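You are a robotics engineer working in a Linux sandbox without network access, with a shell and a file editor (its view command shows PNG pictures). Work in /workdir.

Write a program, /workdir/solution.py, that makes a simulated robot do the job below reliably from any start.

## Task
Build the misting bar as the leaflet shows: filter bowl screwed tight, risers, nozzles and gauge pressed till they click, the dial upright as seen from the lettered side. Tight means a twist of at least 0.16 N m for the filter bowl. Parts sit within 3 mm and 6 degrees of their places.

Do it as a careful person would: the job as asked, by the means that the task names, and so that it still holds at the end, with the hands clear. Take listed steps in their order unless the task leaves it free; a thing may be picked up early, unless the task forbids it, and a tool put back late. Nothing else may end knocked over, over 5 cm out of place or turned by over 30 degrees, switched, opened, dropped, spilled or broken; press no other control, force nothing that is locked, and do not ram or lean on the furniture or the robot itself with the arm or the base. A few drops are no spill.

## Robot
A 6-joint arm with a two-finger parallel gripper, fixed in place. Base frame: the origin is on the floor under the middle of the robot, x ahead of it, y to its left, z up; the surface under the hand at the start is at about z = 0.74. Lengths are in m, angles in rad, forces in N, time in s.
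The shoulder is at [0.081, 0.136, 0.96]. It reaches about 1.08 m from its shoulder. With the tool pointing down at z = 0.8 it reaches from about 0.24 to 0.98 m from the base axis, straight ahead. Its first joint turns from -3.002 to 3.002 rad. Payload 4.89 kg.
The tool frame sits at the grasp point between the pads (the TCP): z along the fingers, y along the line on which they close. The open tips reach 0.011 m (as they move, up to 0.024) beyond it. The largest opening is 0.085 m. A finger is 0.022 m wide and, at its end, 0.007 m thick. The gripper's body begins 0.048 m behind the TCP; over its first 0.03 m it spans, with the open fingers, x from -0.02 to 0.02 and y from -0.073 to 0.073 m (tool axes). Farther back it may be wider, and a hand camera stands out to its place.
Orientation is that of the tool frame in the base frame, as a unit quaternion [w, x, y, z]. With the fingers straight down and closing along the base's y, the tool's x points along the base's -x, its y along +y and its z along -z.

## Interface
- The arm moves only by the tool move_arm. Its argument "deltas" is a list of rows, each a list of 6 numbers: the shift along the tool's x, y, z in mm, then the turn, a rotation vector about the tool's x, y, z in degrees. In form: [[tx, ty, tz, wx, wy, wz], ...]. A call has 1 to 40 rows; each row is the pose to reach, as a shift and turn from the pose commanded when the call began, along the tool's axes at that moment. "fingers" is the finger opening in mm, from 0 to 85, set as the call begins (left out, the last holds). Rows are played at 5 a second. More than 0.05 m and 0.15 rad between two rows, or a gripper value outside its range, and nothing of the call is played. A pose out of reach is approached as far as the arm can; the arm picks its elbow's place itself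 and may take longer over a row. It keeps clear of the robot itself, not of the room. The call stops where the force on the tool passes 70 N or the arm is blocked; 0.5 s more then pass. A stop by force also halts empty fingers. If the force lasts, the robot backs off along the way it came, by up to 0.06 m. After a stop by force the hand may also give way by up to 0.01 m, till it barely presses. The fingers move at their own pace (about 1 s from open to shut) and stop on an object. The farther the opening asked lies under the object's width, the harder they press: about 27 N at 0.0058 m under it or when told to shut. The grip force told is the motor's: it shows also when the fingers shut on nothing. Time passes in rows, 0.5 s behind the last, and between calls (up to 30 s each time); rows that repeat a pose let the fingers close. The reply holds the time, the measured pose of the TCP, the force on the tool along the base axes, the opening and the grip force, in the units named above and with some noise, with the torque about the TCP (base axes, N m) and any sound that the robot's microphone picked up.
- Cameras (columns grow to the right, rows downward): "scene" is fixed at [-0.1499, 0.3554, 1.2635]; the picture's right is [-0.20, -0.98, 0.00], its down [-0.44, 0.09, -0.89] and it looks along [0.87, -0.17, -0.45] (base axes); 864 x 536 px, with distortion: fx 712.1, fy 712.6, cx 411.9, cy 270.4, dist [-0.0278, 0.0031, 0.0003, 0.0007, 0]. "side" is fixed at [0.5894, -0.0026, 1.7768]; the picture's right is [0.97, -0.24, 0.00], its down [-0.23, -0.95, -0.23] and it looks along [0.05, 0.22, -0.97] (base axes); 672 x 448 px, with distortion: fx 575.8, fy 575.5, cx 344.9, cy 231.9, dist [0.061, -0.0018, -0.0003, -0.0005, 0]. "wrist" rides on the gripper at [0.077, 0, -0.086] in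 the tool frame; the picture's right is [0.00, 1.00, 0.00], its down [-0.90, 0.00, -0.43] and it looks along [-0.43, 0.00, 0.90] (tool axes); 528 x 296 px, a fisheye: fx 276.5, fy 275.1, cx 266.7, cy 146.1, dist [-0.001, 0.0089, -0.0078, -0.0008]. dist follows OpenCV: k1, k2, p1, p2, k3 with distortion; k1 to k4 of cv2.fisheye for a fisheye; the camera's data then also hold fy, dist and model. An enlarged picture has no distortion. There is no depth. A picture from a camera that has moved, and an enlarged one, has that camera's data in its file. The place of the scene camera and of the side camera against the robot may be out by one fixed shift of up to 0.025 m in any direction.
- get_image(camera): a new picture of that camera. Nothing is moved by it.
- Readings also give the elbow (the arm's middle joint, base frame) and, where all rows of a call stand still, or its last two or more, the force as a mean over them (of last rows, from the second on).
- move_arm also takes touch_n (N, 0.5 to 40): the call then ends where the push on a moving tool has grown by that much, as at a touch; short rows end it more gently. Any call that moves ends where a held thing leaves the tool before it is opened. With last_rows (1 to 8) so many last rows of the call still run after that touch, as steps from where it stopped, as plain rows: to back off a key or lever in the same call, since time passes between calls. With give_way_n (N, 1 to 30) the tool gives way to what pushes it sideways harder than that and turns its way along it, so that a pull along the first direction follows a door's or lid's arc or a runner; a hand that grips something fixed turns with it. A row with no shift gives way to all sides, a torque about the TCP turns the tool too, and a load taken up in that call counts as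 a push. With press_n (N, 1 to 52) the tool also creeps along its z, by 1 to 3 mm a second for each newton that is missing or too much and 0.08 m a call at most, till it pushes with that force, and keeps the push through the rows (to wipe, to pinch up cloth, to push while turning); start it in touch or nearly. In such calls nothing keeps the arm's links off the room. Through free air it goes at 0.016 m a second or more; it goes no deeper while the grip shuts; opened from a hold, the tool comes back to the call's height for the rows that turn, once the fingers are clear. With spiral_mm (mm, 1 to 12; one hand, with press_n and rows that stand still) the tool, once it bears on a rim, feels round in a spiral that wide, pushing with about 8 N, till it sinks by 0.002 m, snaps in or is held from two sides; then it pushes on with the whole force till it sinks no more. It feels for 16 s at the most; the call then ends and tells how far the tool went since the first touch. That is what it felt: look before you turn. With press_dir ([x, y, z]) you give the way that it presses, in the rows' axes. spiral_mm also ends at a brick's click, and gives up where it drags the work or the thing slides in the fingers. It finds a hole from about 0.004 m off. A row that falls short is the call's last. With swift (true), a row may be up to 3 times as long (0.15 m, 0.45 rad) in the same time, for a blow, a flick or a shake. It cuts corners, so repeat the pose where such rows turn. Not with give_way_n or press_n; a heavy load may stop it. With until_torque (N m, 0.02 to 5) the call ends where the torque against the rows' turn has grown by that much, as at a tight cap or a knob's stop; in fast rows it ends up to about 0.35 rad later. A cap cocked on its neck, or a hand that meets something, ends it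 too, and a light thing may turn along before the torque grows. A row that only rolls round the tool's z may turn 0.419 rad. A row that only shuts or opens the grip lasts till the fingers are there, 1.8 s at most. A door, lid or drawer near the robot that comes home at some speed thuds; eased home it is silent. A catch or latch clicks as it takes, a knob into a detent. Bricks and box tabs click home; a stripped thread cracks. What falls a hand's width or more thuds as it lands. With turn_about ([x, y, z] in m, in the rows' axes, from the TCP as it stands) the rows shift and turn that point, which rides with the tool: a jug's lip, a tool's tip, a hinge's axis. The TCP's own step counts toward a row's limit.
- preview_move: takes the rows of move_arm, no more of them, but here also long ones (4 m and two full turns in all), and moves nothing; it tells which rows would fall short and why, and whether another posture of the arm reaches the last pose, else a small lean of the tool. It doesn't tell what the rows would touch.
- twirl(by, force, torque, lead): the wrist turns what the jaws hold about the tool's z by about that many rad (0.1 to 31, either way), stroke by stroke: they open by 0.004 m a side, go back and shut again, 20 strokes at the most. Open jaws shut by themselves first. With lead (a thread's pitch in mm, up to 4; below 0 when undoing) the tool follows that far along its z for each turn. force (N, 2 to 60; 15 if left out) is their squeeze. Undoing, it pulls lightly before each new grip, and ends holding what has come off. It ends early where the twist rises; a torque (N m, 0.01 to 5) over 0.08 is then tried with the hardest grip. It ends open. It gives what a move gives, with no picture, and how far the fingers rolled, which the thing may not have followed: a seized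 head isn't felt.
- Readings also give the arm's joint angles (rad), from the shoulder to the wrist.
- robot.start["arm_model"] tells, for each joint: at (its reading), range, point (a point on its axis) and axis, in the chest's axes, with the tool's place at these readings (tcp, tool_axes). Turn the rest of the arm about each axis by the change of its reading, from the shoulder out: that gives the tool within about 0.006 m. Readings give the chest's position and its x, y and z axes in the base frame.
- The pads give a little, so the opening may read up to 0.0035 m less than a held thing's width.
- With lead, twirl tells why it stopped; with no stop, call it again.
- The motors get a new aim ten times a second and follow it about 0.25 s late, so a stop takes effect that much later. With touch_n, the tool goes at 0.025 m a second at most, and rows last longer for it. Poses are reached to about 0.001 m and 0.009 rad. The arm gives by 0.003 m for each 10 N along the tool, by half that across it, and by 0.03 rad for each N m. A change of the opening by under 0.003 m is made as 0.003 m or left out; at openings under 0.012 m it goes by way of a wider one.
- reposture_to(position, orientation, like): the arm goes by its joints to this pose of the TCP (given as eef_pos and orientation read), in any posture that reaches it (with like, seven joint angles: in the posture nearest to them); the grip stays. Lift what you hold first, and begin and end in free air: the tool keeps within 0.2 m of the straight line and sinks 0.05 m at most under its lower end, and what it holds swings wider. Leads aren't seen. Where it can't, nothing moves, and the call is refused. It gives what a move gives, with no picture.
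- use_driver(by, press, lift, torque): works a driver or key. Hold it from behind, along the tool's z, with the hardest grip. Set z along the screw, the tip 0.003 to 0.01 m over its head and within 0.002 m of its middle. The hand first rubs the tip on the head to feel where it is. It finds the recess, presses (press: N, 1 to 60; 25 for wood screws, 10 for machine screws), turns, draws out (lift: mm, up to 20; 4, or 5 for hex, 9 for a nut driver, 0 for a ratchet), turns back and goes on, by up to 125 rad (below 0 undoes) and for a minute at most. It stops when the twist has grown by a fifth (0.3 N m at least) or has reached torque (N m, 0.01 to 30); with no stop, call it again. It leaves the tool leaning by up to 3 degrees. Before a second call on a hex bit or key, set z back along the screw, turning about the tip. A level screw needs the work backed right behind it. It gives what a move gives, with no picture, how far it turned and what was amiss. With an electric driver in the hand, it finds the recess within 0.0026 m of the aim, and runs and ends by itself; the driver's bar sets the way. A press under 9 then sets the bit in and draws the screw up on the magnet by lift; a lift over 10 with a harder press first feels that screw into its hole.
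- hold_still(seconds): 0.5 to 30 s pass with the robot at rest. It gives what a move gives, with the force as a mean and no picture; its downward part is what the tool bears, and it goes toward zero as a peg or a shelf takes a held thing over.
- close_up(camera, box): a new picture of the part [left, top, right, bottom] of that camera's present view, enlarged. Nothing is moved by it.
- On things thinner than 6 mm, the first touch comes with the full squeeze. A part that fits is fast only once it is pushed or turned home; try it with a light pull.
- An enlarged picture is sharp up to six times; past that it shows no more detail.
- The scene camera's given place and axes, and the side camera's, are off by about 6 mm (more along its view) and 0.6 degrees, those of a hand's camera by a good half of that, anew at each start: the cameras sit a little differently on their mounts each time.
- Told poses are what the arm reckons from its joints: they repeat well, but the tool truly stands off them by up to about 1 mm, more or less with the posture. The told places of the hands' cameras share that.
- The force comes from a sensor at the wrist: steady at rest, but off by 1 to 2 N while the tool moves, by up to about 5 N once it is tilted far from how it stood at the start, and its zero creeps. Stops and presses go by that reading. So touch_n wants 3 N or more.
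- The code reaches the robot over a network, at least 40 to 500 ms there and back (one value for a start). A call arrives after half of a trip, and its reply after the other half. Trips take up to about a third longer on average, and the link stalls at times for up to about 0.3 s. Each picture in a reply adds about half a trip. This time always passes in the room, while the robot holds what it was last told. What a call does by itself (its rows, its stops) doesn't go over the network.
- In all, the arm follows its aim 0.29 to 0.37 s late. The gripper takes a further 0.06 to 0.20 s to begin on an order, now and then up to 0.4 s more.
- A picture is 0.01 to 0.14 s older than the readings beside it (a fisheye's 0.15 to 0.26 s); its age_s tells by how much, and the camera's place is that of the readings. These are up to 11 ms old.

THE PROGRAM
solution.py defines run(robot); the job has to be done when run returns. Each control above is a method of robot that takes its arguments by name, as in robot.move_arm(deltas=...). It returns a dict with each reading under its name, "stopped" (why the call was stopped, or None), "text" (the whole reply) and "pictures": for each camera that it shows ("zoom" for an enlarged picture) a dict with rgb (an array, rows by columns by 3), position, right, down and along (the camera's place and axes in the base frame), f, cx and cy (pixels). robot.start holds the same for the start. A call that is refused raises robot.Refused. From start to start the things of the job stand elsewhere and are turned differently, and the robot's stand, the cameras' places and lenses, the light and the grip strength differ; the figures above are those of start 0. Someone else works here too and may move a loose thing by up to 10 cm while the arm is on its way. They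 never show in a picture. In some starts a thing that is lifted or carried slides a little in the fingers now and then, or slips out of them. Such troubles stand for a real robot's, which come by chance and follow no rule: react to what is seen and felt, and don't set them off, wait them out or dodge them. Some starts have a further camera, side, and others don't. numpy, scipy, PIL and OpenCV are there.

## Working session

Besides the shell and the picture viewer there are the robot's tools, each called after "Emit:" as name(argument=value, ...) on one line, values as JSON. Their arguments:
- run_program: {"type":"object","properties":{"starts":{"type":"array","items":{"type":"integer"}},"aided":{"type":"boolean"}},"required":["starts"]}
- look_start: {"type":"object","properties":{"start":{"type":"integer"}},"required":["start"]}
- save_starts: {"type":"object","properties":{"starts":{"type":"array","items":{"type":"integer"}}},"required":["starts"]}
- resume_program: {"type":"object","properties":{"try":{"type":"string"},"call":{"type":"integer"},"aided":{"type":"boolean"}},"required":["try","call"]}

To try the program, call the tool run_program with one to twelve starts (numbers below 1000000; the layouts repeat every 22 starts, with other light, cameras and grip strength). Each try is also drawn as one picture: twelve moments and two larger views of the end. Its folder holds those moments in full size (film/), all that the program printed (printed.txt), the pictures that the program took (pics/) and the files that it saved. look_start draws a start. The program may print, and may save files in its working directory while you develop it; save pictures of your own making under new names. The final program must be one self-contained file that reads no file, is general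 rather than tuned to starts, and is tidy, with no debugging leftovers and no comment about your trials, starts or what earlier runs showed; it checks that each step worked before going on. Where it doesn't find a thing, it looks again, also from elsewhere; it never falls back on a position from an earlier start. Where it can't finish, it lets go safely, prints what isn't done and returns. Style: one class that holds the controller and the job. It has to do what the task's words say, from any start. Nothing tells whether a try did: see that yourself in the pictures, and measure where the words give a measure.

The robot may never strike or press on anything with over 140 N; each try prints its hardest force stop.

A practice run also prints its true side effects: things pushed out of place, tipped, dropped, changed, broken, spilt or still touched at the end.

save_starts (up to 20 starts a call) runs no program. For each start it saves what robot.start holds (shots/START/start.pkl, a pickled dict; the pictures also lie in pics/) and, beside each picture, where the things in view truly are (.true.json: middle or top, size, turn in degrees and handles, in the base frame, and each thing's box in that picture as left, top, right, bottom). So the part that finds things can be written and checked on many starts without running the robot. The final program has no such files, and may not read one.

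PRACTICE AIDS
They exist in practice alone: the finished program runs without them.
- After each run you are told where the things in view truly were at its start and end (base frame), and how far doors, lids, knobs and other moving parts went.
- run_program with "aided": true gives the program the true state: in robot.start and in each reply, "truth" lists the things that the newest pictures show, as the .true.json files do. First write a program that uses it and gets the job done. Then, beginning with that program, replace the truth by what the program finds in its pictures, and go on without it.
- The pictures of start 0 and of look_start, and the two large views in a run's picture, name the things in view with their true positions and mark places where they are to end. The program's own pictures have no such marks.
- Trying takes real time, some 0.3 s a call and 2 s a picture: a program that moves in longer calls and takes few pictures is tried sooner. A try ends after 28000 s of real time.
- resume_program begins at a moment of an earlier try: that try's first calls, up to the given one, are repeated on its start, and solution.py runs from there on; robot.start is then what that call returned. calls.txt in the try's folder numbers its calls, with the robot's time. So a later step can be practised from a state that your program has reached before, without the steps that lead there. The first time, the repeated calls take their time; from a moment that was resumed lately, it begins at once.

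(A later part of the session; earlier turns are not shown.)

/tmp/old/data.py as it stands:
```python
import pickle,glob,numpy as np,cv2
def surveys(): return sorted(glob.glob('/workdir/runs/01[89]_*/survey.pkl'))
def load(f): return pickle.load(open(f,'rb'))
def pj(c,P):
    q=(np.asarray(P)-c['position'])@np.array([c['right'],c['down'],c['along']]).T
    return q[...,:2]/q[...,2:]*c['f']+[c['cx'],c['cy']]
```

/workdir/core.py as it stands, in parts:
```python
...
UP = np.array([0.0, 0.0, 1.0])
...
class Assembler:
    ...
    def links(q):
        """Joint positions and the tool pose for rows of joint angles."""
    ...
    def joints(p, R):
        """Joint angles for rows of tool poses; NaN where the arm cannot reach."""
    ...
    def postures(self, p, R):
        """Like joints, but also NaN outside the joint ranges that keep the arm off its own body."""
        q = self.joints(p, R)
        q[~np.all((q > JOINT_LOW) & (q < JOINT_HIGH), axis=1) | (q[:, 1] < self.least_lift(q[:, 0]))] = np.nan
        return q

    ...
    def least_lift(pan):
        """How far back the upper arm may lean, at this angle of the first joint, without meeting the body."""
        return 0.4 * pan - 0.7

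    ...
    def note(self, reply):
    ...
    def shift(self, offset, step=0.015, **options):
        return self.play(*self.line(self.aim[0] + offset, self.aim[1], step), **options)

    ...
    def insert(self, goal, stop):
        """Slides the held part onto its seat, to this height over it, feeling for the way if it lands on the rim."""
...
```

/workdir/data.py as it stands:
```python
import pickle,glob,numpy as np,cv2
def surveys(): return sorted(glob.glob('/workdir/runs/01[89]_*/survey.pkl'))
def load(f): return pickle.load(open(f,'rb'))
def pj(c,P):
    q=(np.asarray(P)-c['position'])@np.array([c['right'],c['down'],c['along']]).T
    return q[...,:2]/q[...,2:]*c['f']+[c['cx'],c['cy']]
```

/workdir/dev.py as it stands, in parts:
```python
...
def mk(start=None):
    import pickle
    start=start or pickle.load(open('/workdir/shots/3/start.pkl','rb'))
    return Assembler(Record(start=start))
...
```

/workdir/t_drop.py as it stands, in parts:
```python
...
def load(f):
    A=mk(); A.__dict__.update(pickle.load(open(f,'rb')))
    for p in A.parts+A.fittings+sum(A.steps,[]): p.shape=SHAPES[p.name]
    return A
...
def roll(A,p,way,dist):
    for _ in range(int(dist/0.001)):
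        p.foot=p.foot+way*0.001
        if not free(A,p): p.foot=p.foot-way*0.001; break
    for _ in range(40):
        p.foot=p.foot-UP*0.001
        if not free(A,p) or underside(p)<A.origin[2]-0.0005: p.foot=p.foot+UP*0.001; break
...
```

Emit:
run_program(starts=[301,304,305,306,307,308,309,310,311,312], aided=true)

```text
start 301: the program ran to its end; ended at 744 s after 379 calls; force stops 0; side effects: none; picture: runs/030_start301/film.png
truly, at the start (base frame, m): nozzle strainer middle [0.684, 0.551, 0.752], turned -1.0 degrees; nozzle strainer middle [0.451, 0.753, 0.752], turned -84.0 degrees; nozzle strainer middle [0.512, 0.263, 0.752], turned -124.0 degrees; nozzle strainer middle [0.745, 0.353, 0.752], turned 15.0 degrees; filter cartridge middle [0.596, 0.661, 0.763], turned 133.0 degrees; blue riser middle [0.359, 0.56, 0.799], turned -45.0 degrees; blue mist nozzle middle [0.559, 0.432, 0.751], turned -34.0 degrees; red riser middle [0.285, 0.634, 0.784], turned -45.0 degrees; red mist nozzle middle [0.373, 0.703, 0.751], turned -51.0 degrees; green riser middle [0.322, 0.597, 0.807], turned -45.0 degrees; green mist nozzle middle [0.313, 0.709, 0.751], turned 61.0 degrees; yellow riser middle [0.396, 0.523, 0.792], turned -45.0 degrees; yellow mist nozzle middle [0.29, 0.53, 0.751], turned 140.0 degrees; pressure gauge middle [0.704, 0.237, 0.761], turned -159.0 degrees; filter bowl middle [0.853, 0.383, 0.762], turned -171.0 degrees
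truly, at the end (base frame, m): nozzle strainer middle [0.582, 0.521, 0.859], turned -1.0 degrees; nozzle strainer middle [0.544, 0.56, 0.889], turned -99.0 degrees; nozzle strainer middle [0.465, 0.638, 0.874], turned -94.0 degrees; nozzle strainer middle [0.504, 0.598, 0.844], turned 43.0 degrees; filter cartridge middle [0.669, 0.435, 0.809], turned 119.0 degrees; blue riser middle [0.465, 0.638, 0.828], turned -45.0 degrees; blue mist nozzle middle [0.465, 0.637, 0.881], turned -77.0 degrees; red riser middle [0.504, 0.599, 0.813], turned -61.0 degrees; red mist nozzle middle [0.504, 0.599, 0.851], turned -112.0 degrees; green riser middle [0.543, 0.56, 0.835], turned -60.0 degrees; green mist nozzle middle [0.543, 0.56, 0.896], turned -165.0 degrees; yellow riser middle [0.582, 0.521, 0.82], turned -60.0 degrees; yellow mist nozzle middle [0.582, 0.521, 0.866], turned -100.0 degrees; pressure gauge middle [0.623, 0.48, 0.799], turned -44.0 degrees; filter bowl middle [0.668, 0.434, 0.809], turned 157.0 degrees; misting manifold middle [0.573, 0.53, 0.77], turned -45.0 degrees
The misting bar is built.
calls 379 pics 91 clock 744 real 1126 cpu 69

start 304: the program ran to its end; ended at 772 s after 411 calls; force stops 0; side effects: none; picture: runs/030_start304/film.png
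truly, at the start (base frame, m): nozzle strainer middle [0.309, 0.885, 0.752], turned 171.0 degrees; nozzle strainer middle [0.354, 0.71, 0.752], turned -168.0 degrees; nozzle strainer middle [0.591, 0.639, 0.752], turned -13.0 degrees; nozzle strainer middle [0.232, 0.571, 0.752], turned 48.0 degrees; filter cartridge middle [0.62, 0.714, 0.763], turned 102.0 degrees; blue riser middle [0.208, 0.65, 0.799], turned 0.0 degrees; blue mist nozzle middle [0.098, 0.8, 0.751], turned 174.0 degrees; red riser middle [0.104, 0.65, 0.784], turned 0.0 degrees; red mist nozzle middle [0.307, 0.551, 0.751], turned -100.0 degrees; green riser middle [0.156, 0.65, 0.807], turned 0.0 degrees; green mist nozzle middle [0.0, 0.942, 0.751], turned 70.0 degrees; yellow riser middle [0.26, 0.65, 0.792], turned 0.0 degrees; yellow mist nozzle middle [0.161, 0.726, 0.751], turned -82.0 degrees; pressure gauge middle [0.019, 0.791, 0.761], turned -4.0 degrees; filter bowl middle [0.655, 0.8, 0.762], turned -14.0 degrees; pumice jug middle [-0.041, 0.656, 0.803], turned -90.0 degrees
truly, at the end (base frame, m): nozzle strainer middle [0.339, 0.779, 0.889], turned 171.0 degrees; nozzle strainer middle [0.285, 0.779, 0.844], turned -168.0 degrees; nozzle strainer middle [0.395, 0.779, 0.859], turned 1.0 degrees; nozzle strainer middle [0.23, 0.78, 0.874], turned 65.0 degrees; filter cartridge middle [0.516, 0.777, 0.809], turned 117.0 degrees; blue riser middle [0.229, 0.78, 0.828], turned 0.0 degrees; blue mist nozzle middle [0.229, 0.779, 0.882], turned -53.0 degrees; red riser middle [0.284, 0.779, 0.813], turned -14.0 degrees; red mist nozzle middle [0.284, 0.779, 0.851], turned -105.0 degrees; green riser middle [0.339, 0.779, 0.835], turned -15.0 degrees; green mist nozzle middle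 [0.339, 0.779, 0.896], turned -111.0 degrees; yellow riser middle [0.394, 0.778, 0.82], turned 0.0 degrees; yellow mist nozzle middle [0.394, 0.778, 0.866], turned -121.0 degrees; pressure gauge middle [0.452, 0.778, 0.799], turned 0.0 degrees; filter bowl middle [0.516, 0.777, 0.809], turned -133.0 degrees; misting manifold middle [0.382, 0.778, 0.77], turned 0.0 degrees
The misting bar is built.
calls 411 pics 92 clock 772 real 1273 cpu 61

start 305: the program ran to its end; ended at 738 s after 371 calls; force stops 0; side effects: none; picture: runs/030_start305/film.png
truly, at the start (base frame, m): nozzle strainer middle [0.315, 0.803, 0.752], turned -159.0 degrees; nozzle strainer middle [0.783, 0.564, 0.752], turned 83.0 degrees; nozzle strainer middle [0.475, 0.756, 0.752], turned 12.0 degrees; nozzle strainer middle [0.519, 0.798, 0.752], turned -141.0 degrees; filter cartridge middle [0.548, 0.591, 0.763], turned -172.0 degrees; blue riser middle [0.308, 0.55, 0.799], turned 0.0 degrees; blue mist nozzle middle [0.265, 0.709, 0.751], turned -109.0 degrees; red riser middle [0.204, 0.55, 0.784], turned 0.0 degrees; red mist nozzle middle [0.15, 0.843, 0.751], turned -161.0 degrees; green riser middle [0.256, 0.55, 0.807], turned 0.0 degrees; green mist nozzle middle [0.226, 0.656, 0.751], turned -8.0 degrees; yellow riser middle [0.36, 0.55, 0.792], turned 0.0 degrees; yellow mist nozzle middle [0.232, 0.598, 0.751], turned 102.0 degrees; pressure gauge middle [0.482, 0.466, 0.761], turned -53.0 degrees; filter bowl middle [0.639, 0.776, 0.762], turned -27.0 degrees; pumice jug middle [0.059, 0.556, 0.803], turned -90.0 degrees
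truly, at the end (base frame, m): nozzle strainer middle [0.439, 0.68, 0.889], turned -175.0 degrees; nozzle strainer middle [0.384, 0.68, 0.844], turned 100.0 degrees; nozzle strainer middle [0.329, 0.68, 0.874], turned 12.0 degrees; nozzle strainer middle [0.494, 0.68, 0.859], turned -156.0 degrees; filter cartridge middle [0.616, 0.68, 0.809], turned -172.0 degrees; blue riser middle [0.329, 0.68, 0.828], turned 0.0 degrees; blue mist nozzle middle [0.329, 0.68, 0.881], turned -80.0 degrees; red riser middle [0.384, 0.68, 0.813], turned 0.0 degrees; red mist nozzle middle [0.384, 0.68, 0.852], turned -64.0 degrees; green riser middle [0.439, 0.68, 0.835], turned 0.0 degrees; green mist nozzle middle [0.439, 0.68, 0.896], turned -142.0 degrees; yellow riser middle [0.494, 0.68, 0.82], turned 0.0 degrees; yellow mist nozzle middle [0.494, 0.68, 0.866], turned -92.0 degrees; pressure gauge middle [0.552, 0.68, 0.799], turned 0.0 degrees; filter bowl middle [0.616, 0.68, 0.809], turned -99.0 degrees; misting manifold middle [0.481, 0.68, 0.77], turned 0.0 degrees
The misting bar is built.
calls 371 pics 88 clock 738 real 1164 cpu 86

start 306: the program ran to its end; ended at 993 s after 494 calls; force stops 0; side effects: none; picture: runs/030_start306/film.png
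truly, at the start (base frame, m): nozzle strainer middle [0.734, 0.722, 0.752], turned 121.0 degrees; nozzle strainer middle [0.54, 0.53, 0.752], turned -58.0 degrees; nozzle strainer middle [0.35, 0.547, 0.752], turned 127.0 degrees; nozzle strainer middle [0.396, 0.545, 0.752], turned -128.0 degrees; filter cartridge middle [0.756, 0.777, 0.763], turned 65.0 degrees; blue riser middle [0.308, 0.6, 0.799], turned 0.0 degrees; blue mist nozzle middle [0.184, 0.737, 0.751], turned 80.0 degrees; red riser middle [0.204, 0.6, 0.784], turned 0.0 degrees; red mist nozzle middle [0.258, 0.742, 0.751], turned -79.0 degrees; green riser middle [0.256, 0.6, 0.807], turned 0.0 degrees; green mist nozzle middle [0.139, 0.91, 0.751], turned 137.0 degrees; yellow riser middle [0.36, 0.6, 0.792], turned 0.0 degrees; yellow mist nozzle middle [0.156, 0.634, 0.751], turned 81.0 degrees; pressure gauge middle [0.491, 0.525, 0.761], turned 81.0 degrees; filter bowl middle [0.622, 0.536, 0.762], turned -42.0 degrees; misting manifold middle [0.482, 0.73, 0.77], turned 0.0 degrees
truly, at the end (base frame, m): nozzle strainer middle [0.328, 0.73, 0.874], turned 125.0 degrees; nozzle strainer middle [0.384, 0.729, 0.844], turned -36.0 degrees; nozzle strainer middle [0.494, 0.73, 0.859], turned 128.0 degrees; nozzle strainer middle [0.439, 0.729, 0.889], turned -128.0 degrees; filter cartridge middle [0.616, 0.73, 0.809], turned 66.0 degrees; blue riser middle [0.329, 0.73, 0.828], turned 0.0 degrees; blue mist nozzle middle [0.329, 0.73, 0.881], turned -75.0 degrees; red riser middle [0.384, 0.73, 0.813], turned -12.0 degrees; red mist nozzle middle [0.384, 0.73, 0.851], turned -70.0 degrees; green riser middle [0.439, 0.73, 0.835], turned 0.0 degrees; green mist nozzle middle [0.439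, 0.73, 0.896], turned -167.0 degrees; yellow riser middle [0.494, 0.73, 0.82], turned 0.0 degrees; yellow mist nozzle middle [0.494, 0.729, 0.867], turned -39.0 degrees; pressure gauge middle [0.552, 0.73, 0.799], turned 0.0 degrees; filter bowl middle [0.616, 0.73, 0.809], turned -87.0 degrees; misting manifold middle [0.481, 0.73, 0.77], turned 0.0 degrees
red nozzle: it is not in its seat
blue nozzle: it is not in its seat
The misting bar is built.
calls 494 pics 106 clock 993 real 1565 cpu 80

start 307: the program ran to its end; ended at 6 s after 5 calls; force stops 0; side effects: none; picture: runs/030_start307/film.png
truly, at the start (base frame, m): nozzle strainer middle [0.165, -0.479, 0.752], turned 162.0 degrees; nozzle strainer middle [0.528, -0.218, 0.752], turned -48.0 degrees; nozzle strainer middle [0.245, -0.476, 0.752], turned -75.0 degrees; nozzle strainer middle [0.218, -0.829, 0.752], turned 96.0 degrees; filter cartridge middle [0.3, -0.372, 0.763], turned -15.0 degrees; blue riser middle [0.419, -0.359, 0.799], turned -135.0 degrees; blue mist nozzle middle [0.538, -0.352, 0.751], turned -67.0 degrees; red riser middle [0.492, -0.286, 0.784], turned -135.0 degrees; red mist nozzle middle [0.359, -0.484, 0.751], turned 119.0 degrees; green riser middle [0.455, -0.322, 0.807], turned -135.0 degrees; green mist nozzle middle [0.493, -0.632, 0.751], turned 1.0 degrees; yellow riser middle [0.382, -0.396, 0.792], turned -135.0 degrees; yellow mist nozzle middle [0.572, -0.39, 0.751], turned -48.0 degrees; pressure gauge middle [0.573, -0.535, 0.761], turned -1.0 degrees; filter bowl middle [0.18, -0.75, 0.762], turned 110.0 degrees
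truly, at the end (base frame, m): nozzle strainer middle [0.165, -0.479, 0.752], turned 162.0 degrees; nozzle strainer middle [0.528, -0.218, 0.752], turned -48.0 degrees; nozzle strainer middle [0.245, -0.476, 0.752], turned -75.0 degrees; nozzle strainer middle [0.218, -0.829, 0.752], turned 96.0 degrees; filter cartridge middle [0.3, -0.372, 0.763], turned -15.0 degrees; blue riser middle [0.419, -0.359, 0.799], turned -135.0 degrees; blue mist nozzle middle [0.538, -0.352, 0.751], turned -67.0 degrees; red riser middle [0.492, -0.286, 0.784], turned -135.0 degrees; red mist nozzle middle [0.359, -0.484, 0.751], turned 119.0 degrees; green riser middle [0.455, -0.322, 0.807], turned -135.0 degrees; green mist nozzle middle [0.493, -0.632, 0.751], turned 1.0 degrees; yellow riser middle [0.382, -0.396, 0.792], turned -135.0 degrees; yellow mist nozzle middle [0.572, -0.39, 0.751], turned -48.0 degrees; pressure gauge middle [0.573, -0.535, 0.761], turned -1.0 degrees; filter bowl middle [0.18, -0.75, 0.762], turned 110.0 degrees
Stopped: the robot refused: row 1 steps farther than a row can; nothing moved
Not fitted: cartridge, bowl, gauge, red riser, yellow riser, blue riser, green riser, strainer, strainer, strainer, strainer, red nozzle, yellow nozzle, blue nozzle, green nozzle.
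calls 4 pics 1 clock 6 real 10 cpu 2

start 308: the program ran to its end; ended at 775 s after 394 calls; force stops 0; side effects: none; picture: runs/030_start308/film.png
truly, at the start (base frame, m): nozzle strainer middle [0.87, 0.111, 0.752], turned 108.0 degrees; nozzle strainer middle [0.683, 0.106, 0.752], turned 121.0 degrees; nozzle strainer middle [0.955, 0.25, 0.752], turned 73.0 degrees; nozzle strainer middle [0.803, 0.36, 0.752], turned -39.0 degrees; filter cartridge middle [0.628, 0.128, 0.763], turned 88.0 degrees; blue riser middle [0.536, 0.313, 0.799], turned -45.0 degrees; blue mist nozzle middle [0.398, 0.353, 0.751], turned 58.0 degrees; red riser middle [0.462, 0.386, 0.784], turned -45.0 degrees; red mist nozzle middle [0.667, 0.254, 0.751], turned 3.0 degrees; green riser middle [0.499, 0.35, 0.807], turned -45.0 degrees; green mist nozzle middle [0.591, 0.447, 0.751], turned 101.0 degrees; yellow riser middle [0.573, 0.276, 0.792], turned -45.0 degrees; yellow mist nozzle middle [0.519, 0.384, 0.751], turned -65.0 degrees; pressure gauge middle [0.733, 0.166, 0.761], turned -177.0 degrees; filter bowl middle [0.835, 0.032, 0.762], turned -43.0 degrees; misting manifold middle [0.75, 0.282, 0.77], turned -45.0 degrees
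truly, at the end (base frame, m): nozzle strainer middle [0.76, 0.273, 0.859], turned 119.0 degrees; nozzle strainer middle [0.682, 0.351, 0.844], turned 136.0 degrees; nozzle strainer middle [0.643, 0.39, 0.874], turned 88.0 degrees; nozzle strainer middle [0.72, 0.312, 0.889], turned -39.0 degrees; filter cartridge middle [0.846, 0.186, 0.809], turned 88.0 degrees; blue riser middle [0.643, 0.39, 0.828], turned -45.0 degrees; blue mist nozzle middle [0.642, 0.39, 0.881], turned -171.0 degrees; red riser middle [0.682, 0.351, 0.813], turned -60.0 degrees; red mist nozzle middle [0.682, 0.351, 0.851], turned -135.0 degrees; green riser middle [0.72, 0.312, 0.835], turned -60.0 degrees; green mist nozzle middle [0.72, 0.312, 0.896], turned 161.0 degrees; yellow riser middle [0.759, 0.273, 0.82], turned -44.0 degrees; yellow mist nozzle middle [0.759, 0.273, 0.866], turned 137.0 degrees; pressure gauge middle [0.8, 0.232, 0.799], turned -45.0 degrees; filter bowl middle [0.845, 0.186, 0.809], turned -160.0 degrees; misting manifold middle [0.75, 0.282, 0.77], turned -45.0 degrees
The misting bar is built.
calls 394 pics 95 clock 775 real 1170 cpu 86

start 309: the program ran to its end; ended at 949 s after 482 calls; force stops 0; side effects: none; picture: runs/030_start309/film.png
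truly, at the start (base frame, m): nozzle strainer middle [0.325, 0.75, 0.752], turned 90.0 degrees; nozzle strainer middle [0.394, 0.751, 0.752], turned 36.0 degrees; nozzle strainer middle [0.444, 0.676, 0.759], turned -45.0 degrees; nozzle strainer middle [0.611, 0.616, 0.752], turned -27.0 degrees; filter cartridge middle [0.661, 0.757, 0.763], turned -107.0 degrees; blue riser middle [0.258, 0.7, 0.799], turned 0.0 degrees; blue mist nozzle middle [0.032, 0.853, 0.751], turned -95.0 degrees; red riser middle [0.154, 0.7, 0.784], turned 0.0 degrees; red mist nozzle middle [0.196, 0.882, 0.751], turned 3.0 degrees; green riser middle [0.206, 0.7, 0.807], turned 0.0 degrees; green mist nozzle middle [0.101, 0.819, 0.751], turned -38.0 degrees; yellow riser middle [0.31, 0.7, 0.792], turned 0.0 degrees; yellow mist nozzle middle [0.173, 0.831, 0.751], turned 88.0 degrees; pressure gauge middle [0.353, 0.638, 0.761], turned 167.0 degrees; filter bowl middle [0.683, 0.833, 0.762], turned 13.0 degrees; pumice jug middle [0.009, 0.706, 0.803], turned -90.0 degrees
truly, at the end (base frame, m): nozzle strainer middle [0.389, 0.83, 0.889], turned 179.0 degrees; nozzle strainer middle [0.279, 0.83, 0.874], turned 51.0 degrees; nozzle strainer middle [0.334, 0.83, 0.844], turned -32.0 degrees; nozzle strainer middle [0.444, 0.829, 0.859], turned -27.0 degrees; filter cartridge middle [0.566, 0.83, 0.809], turned -107.0 degrees; blue riser middle [0.279, 0.83, 0.828], turned 0.0 degrees; blue mist nozzle middle [0.279, 0.83, 0.882], turned 86.0 degrees; red riser middle [0.334, 0.83, 0.813], turned -16.0 degrees; red mist nozzle middle [0.334, 0.83, 0.851], turned -87.0 degrees; green riser middle [0.389, 0.83, 0.835], turned -90.0 degrees; green mist nozzle middle [0.389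, 0.83, 0.896], turned -143.0 degrees; yellow riser middle [0.444, 0.83, 0.82], turned 0.0 degrees; yellow mist nozzle middle [0.444, 0.83, 0.866], turned -107.0 degrees; pressure gauge middle [0.502, 0.83, 0.799], turned 0.0 degrees; filter bowl middle [0.566, 0.83, 0.809], turned -152.0 degrees; misting manifold middle [0.432, 0.83, 0.77], turned 0.0 degrees
cartridge: it is not where it was
The misting bar is built.
calls 482 pics 105 clock 949 real 1472 cpu 89

start 310: the program ran to its end; ended at 725 s after 376 calls; force stops 0; side effects: none; picture: runs/030_start310/film.png
truly, at the start (base frame, m): nozzle strainer middle [0.659, 0.007, 0.752], turned 25.0 degrees; nozzle strainer middle [0.58, -0.281, 0.752], turned -64.0 degrees; nozzle strainer middle [0.778, -0.471, 0.752], turned -125.0 degrees; nozzle strainer middle [0.753, -0.568, 0.752], turned -37.0 degrees; filter cartridge middle [0.498, -0.413, 0.763], turned 165.0 degrees; blue riser middle [0.55, -0.058, 0.799], turned -90.0 degrees; blue mist nozzle middle [0.447, -0.046, 0.751], turned -77.0 degrees; red riser middle [0.55, 0.046, 0.784], turned -90.0 degrees; red mist nozzle middle [0.707, -0.009, 0.751], turned 100.0 degrees; green riser middle [0.55, -0.006, 0.807], turned -90.0 degrees; green mist nozzle middle [0.736, 0.064, 0.751], turned -160.0 degrees; yellow riser middle [0.55, -0.11, 0.792], turned -90.0 degrees; yellow mist nozzle middle [0.601, -0.04, 0.751], turned 82.0 degrees; pressure gauge middle [0.47, -0.114, 0.761], turned 152.0 degrees; filter bowl middle [0.563, -0.529, 0.762], turned 75.0 degrees; pumice jug middle [0.556, 0.191, 0.803], turned 180.0 degrees
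truly, at the end (base frame, m): nozzle strainer middle [0.68, -0.189, 0.889], turned 11.0 degrees; nozzle strainer middle [0.68, -0.134, 0.844], turned -49.0 degrees; nozzle strainer middle [0.68, -0.078, 0.874], turned -95.0 degrees; nozzle strainer middle [0.679, -0.244, 0.859], turned -22.0 degrees; filter cartridge middle [0.679, -0.366, 0.809], turned 179.0 degrees; blue riser middle [0.68, -0.079, 0.828], turned -90.0 degrees; blue mist nozzle middle [0.68, -0.079, 0.881], turned 126.0 degrees; red riser middle [0.679, -0.134, 0.813], turned -104.0 degrees; red mist nozzle middle [0.679, -0.134, 0.851], turned 178.0 degrees; green riser middle [0.679, -0.189, 0.835], turned -105.0 degrees; green mist nozzle middle [0.679, -0.189, 0.896], turned -100.0 degrees; yellow riser middle [0.679, -0.244, 0.82], turned -89.0 degrees; yellow mist nozzle middle [0.679, -0.244, 0.867], turned 159.0 degrees; pressure gauge middle [0.679, -0.302, 0.799], turned -90.0 degrees; filter bowl middle [0.679, -0.366, 0.809], turned -144.0 degrees; misting manifold middle [0.679, -0.231, 0.77], turned -90.0 degrees
The misting bar is built.
calls 376 pics 90 clock 725 real 1118 cpu 70

start 311: the program ran to its end; ended at 811 s after 402 calls; force stops 0; side effects: none; picture: runs/030_start311/film.png
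truly, at the start (base frame, m): nozzle strainer middle [0.347, -0.737, 0.752], turned -16.0 degrees; nozzle strainer middle [0.223, -0.758, 0.752], turned 78.0 degrees; nozzle strainer middle [0.365, -0.42, 0.752], turned -66.0 degrees; nozzle strainer middle [0.261, -0.794, 0.752], turned 18.0 degrees; filter cartridge middle [0.266, -0.337, 0.763], turned -102.0 degrees; blue riser middle [0.419, -0.288, 0.799], turned -135.0 degrees; blue mist nozzle middle [0.645, -0.373, 0.751], turned -121.0 degrees; red riser middle [0.492, -0.215, 0.784], turned -135.0 degrees; red mist nozzle middle [0.345, -0.27, 0.751], turned 91.0 degrees; green riser middle [0.455, -0.252, 0.807], turned -135.0 degrees; green mist nozzle middle [0.514, -0.304, 0.751], turned 63.0 degrees; yellow riser middle [0.382, -0.325, 0.792], turned -135.0 degrees; yellow mist nozzle middle [0.479, -0.595, 0.751], turned -20.0 degrees; pressure gauge middle [0.63, -0.278, 0.761], turned -90.0 degrees; filter bowl middle [0.125, -0.591, 0.762], turned 137.0 degrees; pumice jug middle [0.599, -0.117, 0.803], turned 135.0 degrees
truly, at the end (base frame, m): nozzle strainer middle [0.379, -0.512, 0.859], turned -16.0 degrees; nozzle strainer middle [0.457, -0.434, 0.844], turned 108.0 degrees; nozzle strainer middle [0.496, -0.396, 0.874], turned -50.0 degrees; nozzle strainer middle [0.418, -0.473, 0.889], turned 33.0 degrees; filter cartridge middle [0.293, -0.598, 0.809], turned -104.0 degrees; blue riser middle [0.496, -0.395, 0.828], turned -135.0 degrees; blue mist nozzle middle [0.496, -0.395, 0.881], turned -91.0 degrees; red riser middle [0.457, -0.434, 0.813], turned -150.0 degrees; red mist nozzle middle [0.457, -0.434, 0.851], turned 132.0 degrees; green riser middle [0.418, -0.473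, 0.835], turned -149.0 degrees; green mist nozzle middle [0.418, -0.473, 0.896], turned -85.0 degrees; yellow riser middle [0.379, -0.512, 0.82], turned -124.0 degrees; yellow mist nozzle middle [0.379, -0.512, 0.866], turned 178.0 degrees; pressure gauge middle [0.338, -0.553, 0.799], turned -135.0 degrees; filter bowl middle [0.293, -0.598, 0.809], turned 106.0 degrees; misting manifold middle [0.388, -0.503, 0.77], turned -135.0 degrees
red nozzle: it slipped out of the fingers
The misting bar is built.
calls 402 pics 100 clock 810 real 1182 cpu 72

start 312: the program ran to its end; ended at 806 s after 424 calls; force stops 0; side effects: none; picture: runs/030_start312/film.png
truly, at the start (base frame, m): nozzle strainer middle [0.35, 0.511, 0.752], turned 172.0 degrees; nozzle strainer middle [0.668, 0.778, 0.752], turned 33.0 degrees; nozzle strainer middle [0.423, 0.513, 0.752], turned -143.0 degrees; nozzle strainer middle [0.653, 0.537, 0.752], turned -73.0 degrees; filter cartridge middle [0.666, 0.684, 0.763], turned -119.0 degrees; blue riser middle [0.258, 0.6, 0.799], turned 0.0 degrees; blue mist nozzle middle [0.202, 0.527, 0.751], turned -5.0 degrees; red riser middle [0.154, 0.6, 0.784], turned 0.0 degrees; red mist nozzle middle [0.182, 0.699, 0.751], turned -80.0 degrees; green riser middle [0.206, 0.6, 0.807], turned 0.0 degrees; green mist nozzle middle [0.446, 0.653, 0.751], turned -34.0 degrees; yellow riser middle [0.31, 0.6, 0.792], turned 0.0 degrees; yellow mist nozzle middle [0.146, 0.771, 0.751], turned 109.0 degrees; pressure gauge middle [0.124, 0.698, 0.761], turned 134.0 degrees; filter bowl middle [0.615, 0.857, 0.762], turned 9.0 degrees; pumice jug middle [0.009, 0.606, 0.803], turned -90.0 degrees
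truly, at the end (base frame, m): nozzle strainer middle [0.279, 0.729, 0.874], turned -176.0 degrees; nozzle strainer middle [0.389, 0.73, 0.889], turned 41.0 degrees; nozzle strainer middle [0.334, 0.729, 0.844], turned -124.0 degrees; nozzle strainer middle [0.444, 0.729, 0.859], turned -60.0 degrees; filter cartridge middle [0.566, 0.73, 0.809], turned -118.0 degrees; blue riser middle [0.279, 0.73, 0.828], turned 0.0 degrees; blue mist nozzle middle [0.279, 0.73, 0.882], turned -94.0 degrees; red riser middle [0.334, 0.73, 0.813], turned -15.0 degrees; red mist nozzle middle [0.334, 0.73, 0.851], turned -80.0 degrees; green riser middle [0.389, 0.73, 0.835], turned -15.0 degrees; green mist nozzle middle [0.389, 0.73, 0.896], turned -105.0 degrees; yellow riser middle [0.444, 0.73, 0.82], turned 1.0 degrees; yellow mist nozzle middle [0.444, 0.73, 0.867], turned -130.0 degrees; pressure gauge middle [0.502, 0.73, 0.799], turned 0.0 degrees; filter bowl middle [0.566, 0.729, 0.809], turned -150.0 degrees; misting manifold middle [0.431, 0.73, 0.77], turned 0.0 degrees
blue nozzle: it missed its seat
The misting bar is built.
calls 424 pics 96 clock 806 real 1349 cpu 66
```

```bash
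cd /workdir && cat runs/030_start307/log.txt | cut -c1-200; cat runs/030_start307/calls.txt; for s in 301 304 305 306 308 309 310 311 312; do ./sm.sh 030_start$s; done | cut -c1-700
```

```text
      #1 t1 n1  [ -35.5 -385.9  358.4] F [ 0.2 -0.1  0. ] Tz 0.0 w 85.3  
      #3 t4 n14 {'fingers': 85.0} [ 176.1 -384.3  358.2] F [-0.2  0.3  0. ] Tz 0.0 w 85.3  {'out of reach, approached as far as the arm can': "row 2 (row 2: the arm would meet the robot's body; short 
REFUSED move_arm row 1 steps farther than a row can; nothing moved
Traceback (most recent call last):
  File "/workdir/core.py", line 316, in call
    return getattr(self.robot, control)(**arguments)
           ~~~~~~~~~~~~~~~~~~~~~~~~~~~~^^^^^^^^^^^^^
  File "/workdir/devlog.py", line 13, in call
    try: rep=f(**kw)
             ~^^^^^^
Refused: row 1 steps farther than a row can; nothing moved

The above exception was the direct cause of the following exception:

Traceback (most recent call last):
  File "/workdir/devlog.py", line 72, in survey
    try: super().survey()
         ~~~~~~~~~~~~~~^^
  File "/workdir/core.py", line 946, in survey
    views, close_ups = [self.find_manifold()], []
                        ~~~~~~~~~~~~~~~~~~^^
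  File "/workdir/core.py", line 934, in find_manifold
    self.viewpoint(self.origin, 0.46, self.axes @ [0, -0.5, 1], 0.0)
    ~~~~~~~~~~~~~~^^^^^^^^^^^^^^^^^^^^^^^^^^^^^^^^^^^^^^^^^^^^^^^^^^
  File "/workdir/core.py", line 678, in viewpoint
    return any(np.isfinite(cost[k]) and self.travel(q[k], OPEN) for k in np.argsort(cost)[:3])
  File "/workdir/core.py", line 678, in <genexpr>
    return any(np.isfinite(cost[k]) and self.travel(q[k], OPEN) for k in np.argsort(cost)[:3])
                                        ~~~~~~~~~~~^^^^^^^^^^^^
  File "/workdir/core.py", line 430, in travel
    self.follow(best_path[np.abs(best_path - self.q).sum(axis=1).argmin()::-1][:25])
    ~~~~~~~~~~~^^^^^^^^^^^^^^^^^^^^^^^^^^^^^^^^^^^^^^^^^^^^^^^^^^^^^^^^^^^^^^^^^^^^^
  File "/workdir/core.py", line 371, in follow
    return self.play(arm.p[rows], arm.R[rows], **options)
           ~~~~~~~~~^^^^^^^^^^^^^^^^^^^^^^^^^^^^^^^^^^^^^
  File "/workdir/core.py", line 340, in play
    reply = self.note(self.call("move_arm", deltas=np.hstack([shifts, turns]).tolist(), **options))
                      ~~~~~~~~~^^^^^^^^^^^^^^^^^^^^^^^^^^^^^^^^^^^^^^^^^^^^^^^^^^^^^^^^^^^^^^^^^^^
  File "/workdir/core.py", line 318, in call
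    raise RuntimeError(f"the robot refused: {refusal}") from refusal
RuntimeError: the robot refused: row 1 steps farther than a row can; nothing moved

      #4 t6 n5  [ 176.5 -384.5  418.2] F [-0.5  0.3 -0.6] Tz -0.01 w 85.3  
1 1.0 s move_arm
2 1.2 s close_up
3 3.6 s move_arm
4 5.7 s move_arm
== 030_start301
S 15 racks 2 car55 bow129 <R [-0.7 -0.7 -0. ] -0.02 truth (([0.2, 0.1]), -45.0, (-44.99)) 12> gau68 rris30 yris28 bris28 gris30 str29 str27 str29 str27 rnoz76 ynoz39 bnoz64 gnoz40
== 030_start304
S 15 racks 2 car49 bow192 <R [ 0.1 -1.2 -0. ] -0.48 truth (([-1.1, 0.7]), 0.0, (-0.41)) 10> gau55 rris29 yris28 bris28 gris29 str25 str27 str26 str24 rnoz37 ynoz40 bnoz60 gnoz80
== 030_start305
S 15 racks 2 car57 bow169 <R [-0.4 -0.4 0. ] -0.18 truth (([0.4, 0.9]), 0.0, (-0.14)) 12> gau44 rris31 yris29 bris30 gris30 str35 str27 str27 str27 rnoz68 ynoz38 bnoz44 gnoz37
== 030_start306
S 15 racks 2 car55 bow199 <R [-0.1 -0.2 -0. ] -0.12 truth (([0. , 0.7]), 0.0, (-0.05)) 8> gau62 rris34 yris31 bris31 gris33 str30 str30 str33 str30 <captive#324> [#341 it is not in its seat] <R [-0.1 -0.1 -0. ] -0.01 truth (([0.1, 0.8]), 0.0, (-0.06)) 14> rnoz103 ynoz40 <captive#400> [#416 it is not in its seat] <R [-0.2 -0.1 -0. ] -0.02 truth (([0.3, 0.9]), 0.0, (-0.08)) 10> bnoz99 <clear_around#444> <roll_free#444> <clear_around#453> <roll_free#453> gnoz135
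== 030_start308
S 15 racks 2 car57 bow162 <R [ 0.2 -0.4 -0. ] -0.34 truth (([-0.6, 0.8]), -45.0, (-45.27)) 12> gau46 rris30 yris28 bris29 gris30 str29 str30 str27 str27 rnoz67 <clear_around#309> <roll_free#309> ynoz61 bnoz75 gnoz36
== 030_start309
S 15 racks 2 [#36 it is not where it was] car74 bow236 <R [-0. -0.2 -0. ] -0.03 truth (([0.3, 0.3]), 0.0, (-0.04)) 8> gau66 rris32 yris32 bris30 gris32 str28 str29 str32 str30 rnoz37 ynoz41 <clear_around#393> <roll_free#393> <clear_around#402> <roll_free#402> <clear_around#411> <roll_free#411> <clear_around#420> <roll_free#420> bnoz164 gnoz39
== 030_start310
S 15 racks 2 car59 bow128 <R [-0.2 -0.5 0. ] 0.01 truth (([ 0.9, -0.7]), -90.0, (-90.1)) 11> gau58 rris30 yris30 bris27 gris28 str28 str32 str29 str26 rnoz60 ynoz71 bnoz41 gnoz38
== 030_start311
S 15 racks 2 car57 <off#72 0.1 1.6 3.2> bow160 <R [-0.2 -0.2 0. ] -0.14 truth (([ 0.3, -0.3]), -135.0, (-135.11)) 14> gau49 rris32 yris30 bris29 gris31 str30 str29 str28 str31 <#297  w 0.0 STOP 17: the held thing left the tool {'heard': 'thud'}> [#297 it slipped out of the fingers] <R [ 0.1 -0.1 -0. ] 0.13 truth (([ 0.2, -0.1]), -135.0, (-134.98)) 13> rnoz109 ynoz66 bnoz43 gnoz40
== 030_start312
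S 15 racks 2 car49 bow170 <R [-0.3 -0.5 -0. ] -0.17 truth (([0.8, 1.3]), 0.0, (-0.14)) 11> <slid#130 was err[-0.8 0.4 -1.8] 6d moved [-1.8 0. -1.6] phi 0.3 err[-1.5 1.1 -0.7] 4d > gau81 rris32 yris29 bris28 gris29 str27 str27 str27 str27 rnoz41 ynoz45 <captive#359> <set_aside#371> [#376 it missed its seat] <R [ 0.1 0.1 -0. ] 0.07 truth (([0.7, 1.2]), 0.0, (-0.07)) 13> bnoz114 gnoz38
```

Emit:
save_starts(starts=[307])

```text
shots/307: start.pkl, pics/000_scene.true.json, pics/000_wrist.true.json, pics/000_side.true.json
```

```bash
cd /workdir && sed -n 2p runs/030_start307/log.txt | cut -c100-900; grep -h "out of reach" runs/0[23]*/log.txt | sed 's/.*as far as the arm can//' | cut -c1-160 | head -12; python3 - <<'E'
from dev import *
import pickle
np.set_printoptions(suppress=True,precision=3,linewidth=200)
for s in (307,21):
    try: st=pickle.load(open(f'shots/{s}/start.pkl','rb'))
    except Exception as e: print(e); continue
    A=mk(st); print(s,A.p,A.q,A.least_lift(A.q[0]))
import glob
for f in sorted(glob.glob('shots/*/start.pkl')):
    A=mk(pickle.load(open(f,'rb'))); print(f.split('/')[1],np.round(A.p[:2],2),round(A.q[0],2),round(A.q[1],2),end=' | ')
E
```

```text
 reach, approached as far as the arm can': "row 2 (row 2: the arm would meet the robot's body; short by 0.009 m and 0.052 rad)"}
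': "row 8 (row 8: the arm would meet the robot's body; short by 0.03 m and 0.035 rad)"}
': "row 2 (row 2: the arm would meet the robot's body; short by 0.002 m and 0.157 rad)"}
': "row 1 (row 1: the arm would meet the robot's body; short by 0.001 m and 0.122 rad)"}
': "row 1 (row 1: the arm would meet the robot's body; short by 0.001 m and 0.122 rad)"}
': "row 1 (row 1: the arm would meet the robot's body; short by 0.001 m and 0.122 rad)"}
': "row 1 (row 1: the arm would meet the robot's body; short by 0.001 m and 0.122 rad)"}
': "row 1 (row 1: the arm would meet the robot's body; short by 0.001 m and 0.122 rad)"}
': "row 1 (row 1: the arm would meet the robot's body; short by 0.001 m and 0.122 rad)"}
': "row 7 (row 7: the arm would meet the robot's body; short by 0.004 m and 0.017 rad)"}
': "row 18 (row 18: the arm would meet the robot's body; short by 0.018 m and 0.017 rad)"}
': "row 11 (row 11: the arm would meet the robot's body; short by 0.0 m and 0.07 rad)"}
': "row 1 (row 1: the arm would meet the robot's body; short by 0.002 m and 0.122 rad)"}
307 [-0.035 -0.386  1.098] [ 1.67  -1.592  1.463 -0.126  1.573  1.672] -0.03199999999999992
21 [ 0.206 -0.454  1.092] [-1.545 -0.073  1.772  1.7    1.571 -1.545] -1.318
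0 [0.56 0.06] -0.15 0.01 | 1 [-0.16  0.45] 1.75 0.0 | 10 [0.06 0.53] 1.31 0.09 | 11 [-0.16  0.58] 1.72 0.32 | 12 [0.46 0.34] 0.44 0.08 | 13 [ 0.12 -0.46] -1.74 -0.08 | 14 [-0.12  0.48] 1.66 0.01 | 15 [0.45 0.37] 0.5 0.08 | 16 [0.54 0.35] 0.4 0.22 | 17 [0.13 0.41] 1.07 -0.2 | 18 [0.06 0.46] 1.27 -0.06 | 19 [0.09 0.63] 1.3 0.33 | 2 [0.57 0.09] -0.09 0.09 | 20 [0.53 0.19] 0.13 0.02 | 21 [ 0.21 -0.45] -1.54 -0.07 | 22 [0.25 0.56] 1.01 0.25 | 23 [-0.2   0.52] 1.8 0.22 | 24 [ 0.55 -0.33] -0.83 0.2 | 25 [ 0.44 -0.33] -0.99 0.05 | 3 [ 0.57 -0.29] -0.74 0.22 | 307 [-0.04 -0.39] 1.67 -1.59 | 4 [0.53 0.19] 0.11 0.0 | 5 [0.36 0.38] 0.63 0.0 | 6 [0.21 0.6 ] 1.11 0.28 | 7 [0.21 0.45] 0.96 -0.09 | 8 [ 0.39 -0.45] -1.18 0.16 | 9 [0.39 0.34] 0.51 -0.06 | 
```

View /workdir/runs/030_start307/film.png

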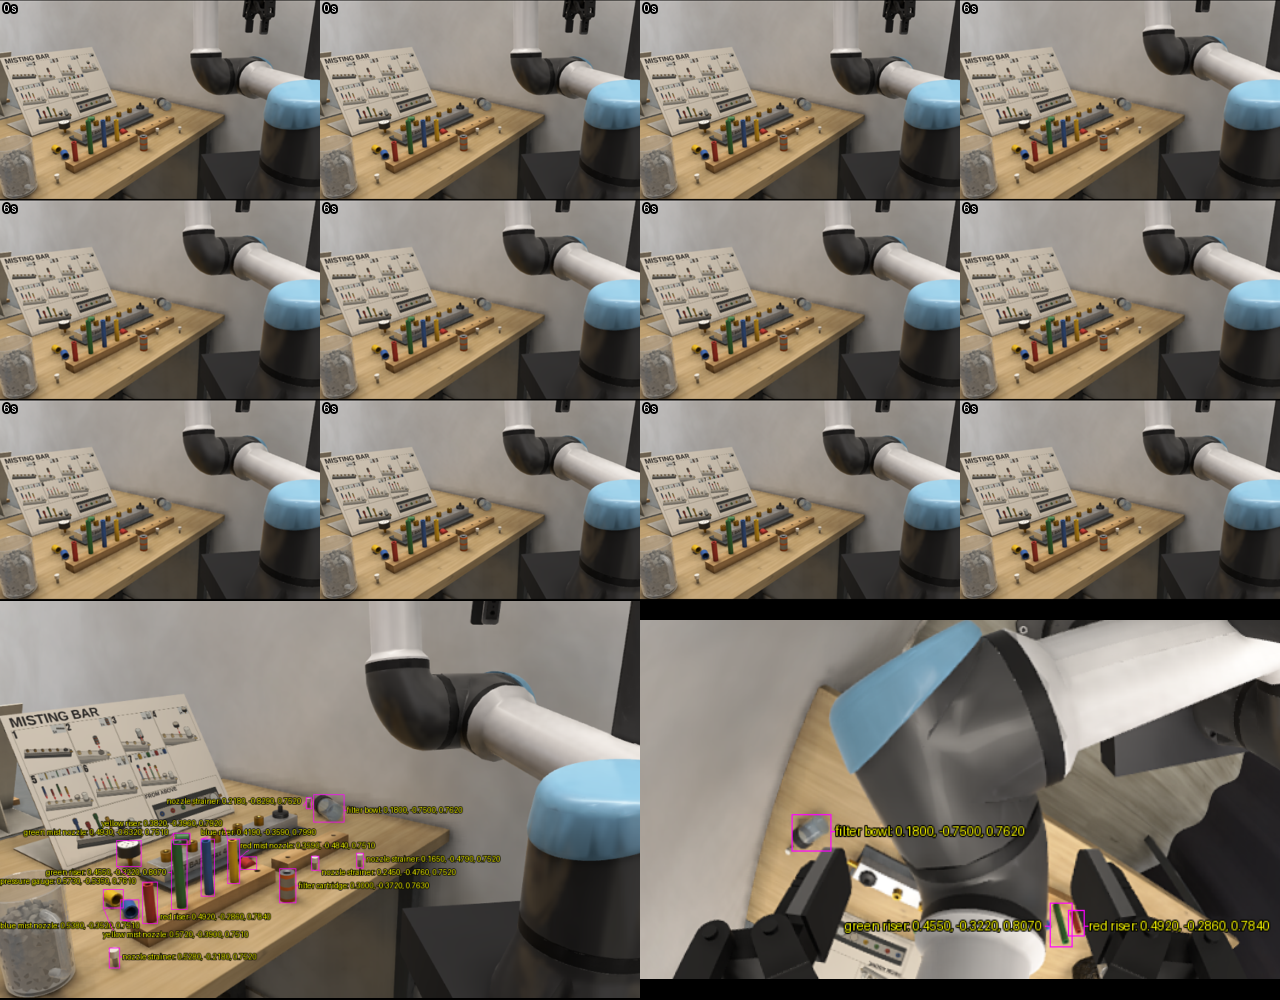

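Emit:
save_starts(starts=[1011,1033,1055,1077,1099,1121,1143,1165,1187,1209,1003,1025,1047,1069,1091,1113,1135,1157,1179,1201])

```text
shots/1011: start.pkl, pics/000_scene.true.json, pics/000_wrist.true.json, pics/000_side.true.json
shots/1033: start.pkl, pics/000_scene.true.json, pics/000_wrist.true.json, pics/000_side.true.json
shots/1055: start.pkl, pics/000_scene.true.json, pics/000_wrist.true.json, pics/000_side.true.json
shots/1077: start.pkl, pics/000_scene.true.json, pics/000_wrist.true.json, pics/000_side.true.json
shots/1099: start.pkl, pics/000_scene.true.json, pics/000_wrist.true.json, pics/000_side.true.json
shots/1121: start.pkl, pics/000_scene.true.json, pics/000_wrist.true.json, pics/000_side.true.json
shots/1143: start.pkl, pics/000_scene.true.json, pics/000_wrist.true.json, pics/000_side.true.json
shots/1165: start.pkl, pics/000_scene.true.json, pics/000_wrist.true.json, pics/000_side.true.json
shots/1187: start.pkl, pics/000_scene.true.json, pics/000_wrist.true.json, pics/000_side.true.json
shots/1209: start.pkl, pics/000_scene.true.json, pics/000_wrist.true.json, pics/000_side.true.json
shots/1003: start.pkl, pics/000_scene.true.json, pics/000_wrist.true.json, pics/000_side.true.json
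shots/1025: start.pkl, pics/000_scene.true.json, pics/000_wrist.true.json, pics/000_side.true.json
shots/1047: start.pkl, pics/000_scene.true.json, pics/000_wrist.true.json, pics/000_side.true.json
shots/1069: start.pkl, pics/000_scene.true.json, pics/000_wrist.true.json, pics/000_side.true.json
shots/1091: start.pkl, pics/000_scene.true.json, pics/000_wrist.true.json, pics/000_side.true.json
shots/1113: start.pkl, pics/000_scene.true.json, pics/000_wrist.true.json, pics/000_side.true.json
shots/1135: start.pkl, pics/000_scene.true.json, pics/000_wrist.true.json, pics/000_side.true.json
shots/1157: start.pkl, pics/000_scene.true.json, pics/000_wrist.true.json, pics/000_side.true.json
shots/1179: start.pkl, pics/000_scene.true.json, pics/000_wrist.true.json, pics/000_side.true.json
shots/1201: start.pkl, pics/000_scene.true.json, pics/000_wrist.true.json, pics/000_side.true.json
```

Emit:
save_starts(starts=[991,1013,1035,1057,1079,1101,1001,1023,1045,1067,1089,1111,993,1015,1037,1059,1004,1026,1048,1070])

```text
shots/991: start.pkl, pics/000_scene.true.json, pics/000_wrist.true.json, pics/000_side.true.json
shots/1013: start.pkl, pics/000_scene.true.json, pics/000_wrist.true.json, pics/000_side.true.json
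shots/1035: start.pkl, pics/000_scene.true.json, pics/000_wrist.true.json, pics/000_side.true.json
shots/1057: start.pkl, pics/000_scene.true.json, pics/000_wrist.true.json, pics/000_side.true.json
shots/1079: start.pkl, pics/000_scene.true.json, pics/000_wrist.true.json, pics/000_side.true.json
shots/1101: start.pkl, pics/000_scene.true.json, pics/000_wrist.true.json, pics/000_side.true.json
shots/1001: start.pkl, pics/000_scene.true.json, pics/000_wrist.true.json, pics/000_side.true.json
shots/1023: start.pkl, pics/000_scene.true.json, pics/000_wrist.true.json, pics/000_side.true.json
shots/1045: start.pkl, pics/000_scene.true.json, pics/000_wrist.true.json, pics/000_side.true.json
shots/1067: start.pkl, pics/000_scene.true.json, pics/000_wrist.true.json, pics/000_side.true.json
shots/1089: start.pkl, pics/000_scene.true.json, pics/000_wrist.true.json, pics/000_side.true.json
shots/1111: start.pkl, pics/000_scene.true.json, pics/000_wrist.true.json, pics/000_side.true.json
shots/993: start.pkl, pics/000_scene.true.json, pics/000_wrist.true.json, pics/000_side.true.json
shots/1015: start.pkl, pics/000_scene.true.json, pics/000_wrist.true.json, pics/000_side.true.json
shots/1037: start.pkl, pics/000_scene.true.json, pics/000_wrist.true.json, pics/000_side.true.json
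shots/1059: start.pkl, pics/000_scene.true.json, pics/000_wrist.true.json, pics/000_side.true.json
shots/1004: start.pkl, pics/000_scene.true.json, pics/000_wrist.true.json, pics/000_side.true.json
shots/1026: start.pkl, pics/000_scene.true.json, pics/000_wrist.true.json, pics/000_side.true.json
shots/1048: start.pkl, pics/000_scene.true.json, pics/000_wrist.true.json, pics/000_side.true.json
shots/1070: start.pkl, pics/000_scene.true.json, pics/000_wrist.true.json, pics/000_side.true.json
```

```bash
cd /workdir && cat > t_q.py <<'E'
from dev import *
import pickle,glob,sys
np.set_printoptions(suppress=True,precision=2,linewidth=200)
R={}
for f in glob.glob('shots/*/start.pkl'):
    s=int(f.split('/')[1]); A=mk(pickle.load(open(f,'rb'))); q=A.joints(A.p[None],A.R[None])[0]
    R.setdefault(s%22,[]).append((s,A.p,A.q,np.abs(q-A.q).max()<0.05,np.isfinite(A.postures(A.p[None],A.R[None])).all()))
for l in sorted(R):
    if len(R[l])>2 or any(not(r[3] and r[4]) for r in R[l]):
        print('L',l,*[f"{s}:{q[0]:.2f}"+('' if a and b else f' ODD{p}{q}{a}{b}') for s,p,q,a,b in sorted(R[l],key=lambda r:r[0])])
st=pickle.load(open('shots/307/start.pkl','rb')); print(st['arm_model'])
E
python3 t_q.py | cut -c1-1500
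```

```text
L 1 1:1.75 23:1.80 991:1.43 1013:1.60 1035:1.61 1057:1.16 1079:1.64 1101:0.48
L 3 3:-0.74 25:-0.99 993:-1.04 ODD[ 0.36 -0.25  1.09][-1.04 -0.31  1.96  1.65  1.57 -1.05]TrueFalse 1015:-1.67 1037:-1.34 1059:-1.48
L 11 11:1.72 1001:1.06 1023:1.41 1045:0.50 1067:0.84 1089:1.51 1111:0.85
L 13 13:-1.75 1003:-1.79 1025:-1.85 ODD[ 0.04 -0.56  1.07][-1.85  0.14  1.62  1.75  1.57 -1.85]TrueFalse 1047:-1.90 ODD[ 0.01 -0.58  1.05][-1.9   0.2   1.59  1.78  1.57 -1.9 ]TrueFalse 1069:-1.75 1091:-1.07 1113:-0.72 1135:-1.69 1157:-0.86 1179:-1.48 1201:-1.93 ODD[-0.09 -0.77  0.97][-1.93  0.74  0.99  1.73  1.57 -1.93]TrueFalse
L 14 14:1.66 1004:0.89 1026:1.02 1048:0.66 1070:1.00
L 21 21:-1.54 307:1.67 ODD[-0.04 -0.39  1.1 ][ 1.67 -1.59  1.46 -0.13  1.57  1.67]FalseFalse 1011:-1.39 1033:-0.89 1055:-1.50 1077:-1.29 1099:-1.63 1121:-1.22 1143:-0.93 1165:-1.66 1187:-0.83 1209:-0.98
{'at': [1.67063, -1.59104, 0.0, 1.46293, -0.12636, 1.57324, 1.67185], 'range': [[-2.96706, 2.96706], [-1.65806, 1.95477], [0.0, 0.0], [0.03491, 2.86234], [-1.15192, 4.76475], [-2.96706, 2.96706], [-3.05433, 3.05433]], 'point': [[0.06, 0.0, 0.0], [-0.0773, -0.0138, 0.0], [-0.0773, -0.0138, 0.0], [0.0954, -0.4235, -0.0086], [0.1004, -0.4734, 0.3802], [-0.026, -0.486, 0.3802], [-0.0357, -0.3863, 0.2803]], 'axis': [[0.0, 0.0, 1.0], [-0.995, -0.0996, 0.0], [0.0, 0.0, 0.0], [-0.995, -0.0996, 0.0], [0.995, 0.0996, 0.0], [0.0996, -0.995, -0.0018], [0.0022, 0.002, -1.0]], 'slides': [False, False, False, False, False, False, False], 'tcp': [-0.0354, -0.386, 0.1383], 'tool_axes': [[-1.0, 0.0012, -0.0022], [0.0012, 1.0, 0.002], [0.0022, 0.002, -1.0]]}
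```

```bash
cd /workdir && cat > solution.py <<'E'
import sys; sys.path.insert(0,'/workdir')
from core import *
np.set_printoptions(suppress=True,precision=2,linewidth=200)
def run(robot):
    A=Assembler(robot)
    def rp(q):
        q=np.array(q,float); arm=A.links(q[None])
        try:
            r=robot.reposture_to(position=arm.p[0].tolist(),orientation=np.roll(Rotation.from_matrix(arm.R[0]).as_quat(),1).tolist(),like=np.insert(q,2,0).tolist())
            A.note(r); A.aim=A.p,A.R; print('ok',q,'->',A.q,A.p,r['clock'],r['stopped'],np.round(r['elbow'],2),r['text'][:200]); return True
        except robot.Refused as e: print('refused',q,arm.p[0],e); return False
    print(A.q,A.links(A.q[None]).p,A.p)
    print(A.shift((1.36-A.p[2])*UP,0.04),A.q,A.p)
    for q in ([-1.3,0,1.2,1.2,np.pi/2,-1.3],[-0.7,0,1.2,1.2,np.pi/2,0],[0,0,1.2,1.2,np.pi/2,0],[1.2,0,1.2,1.2,np.pi/2,1.2]):
        if rp(q): break
E
```

```text
(no output)
```

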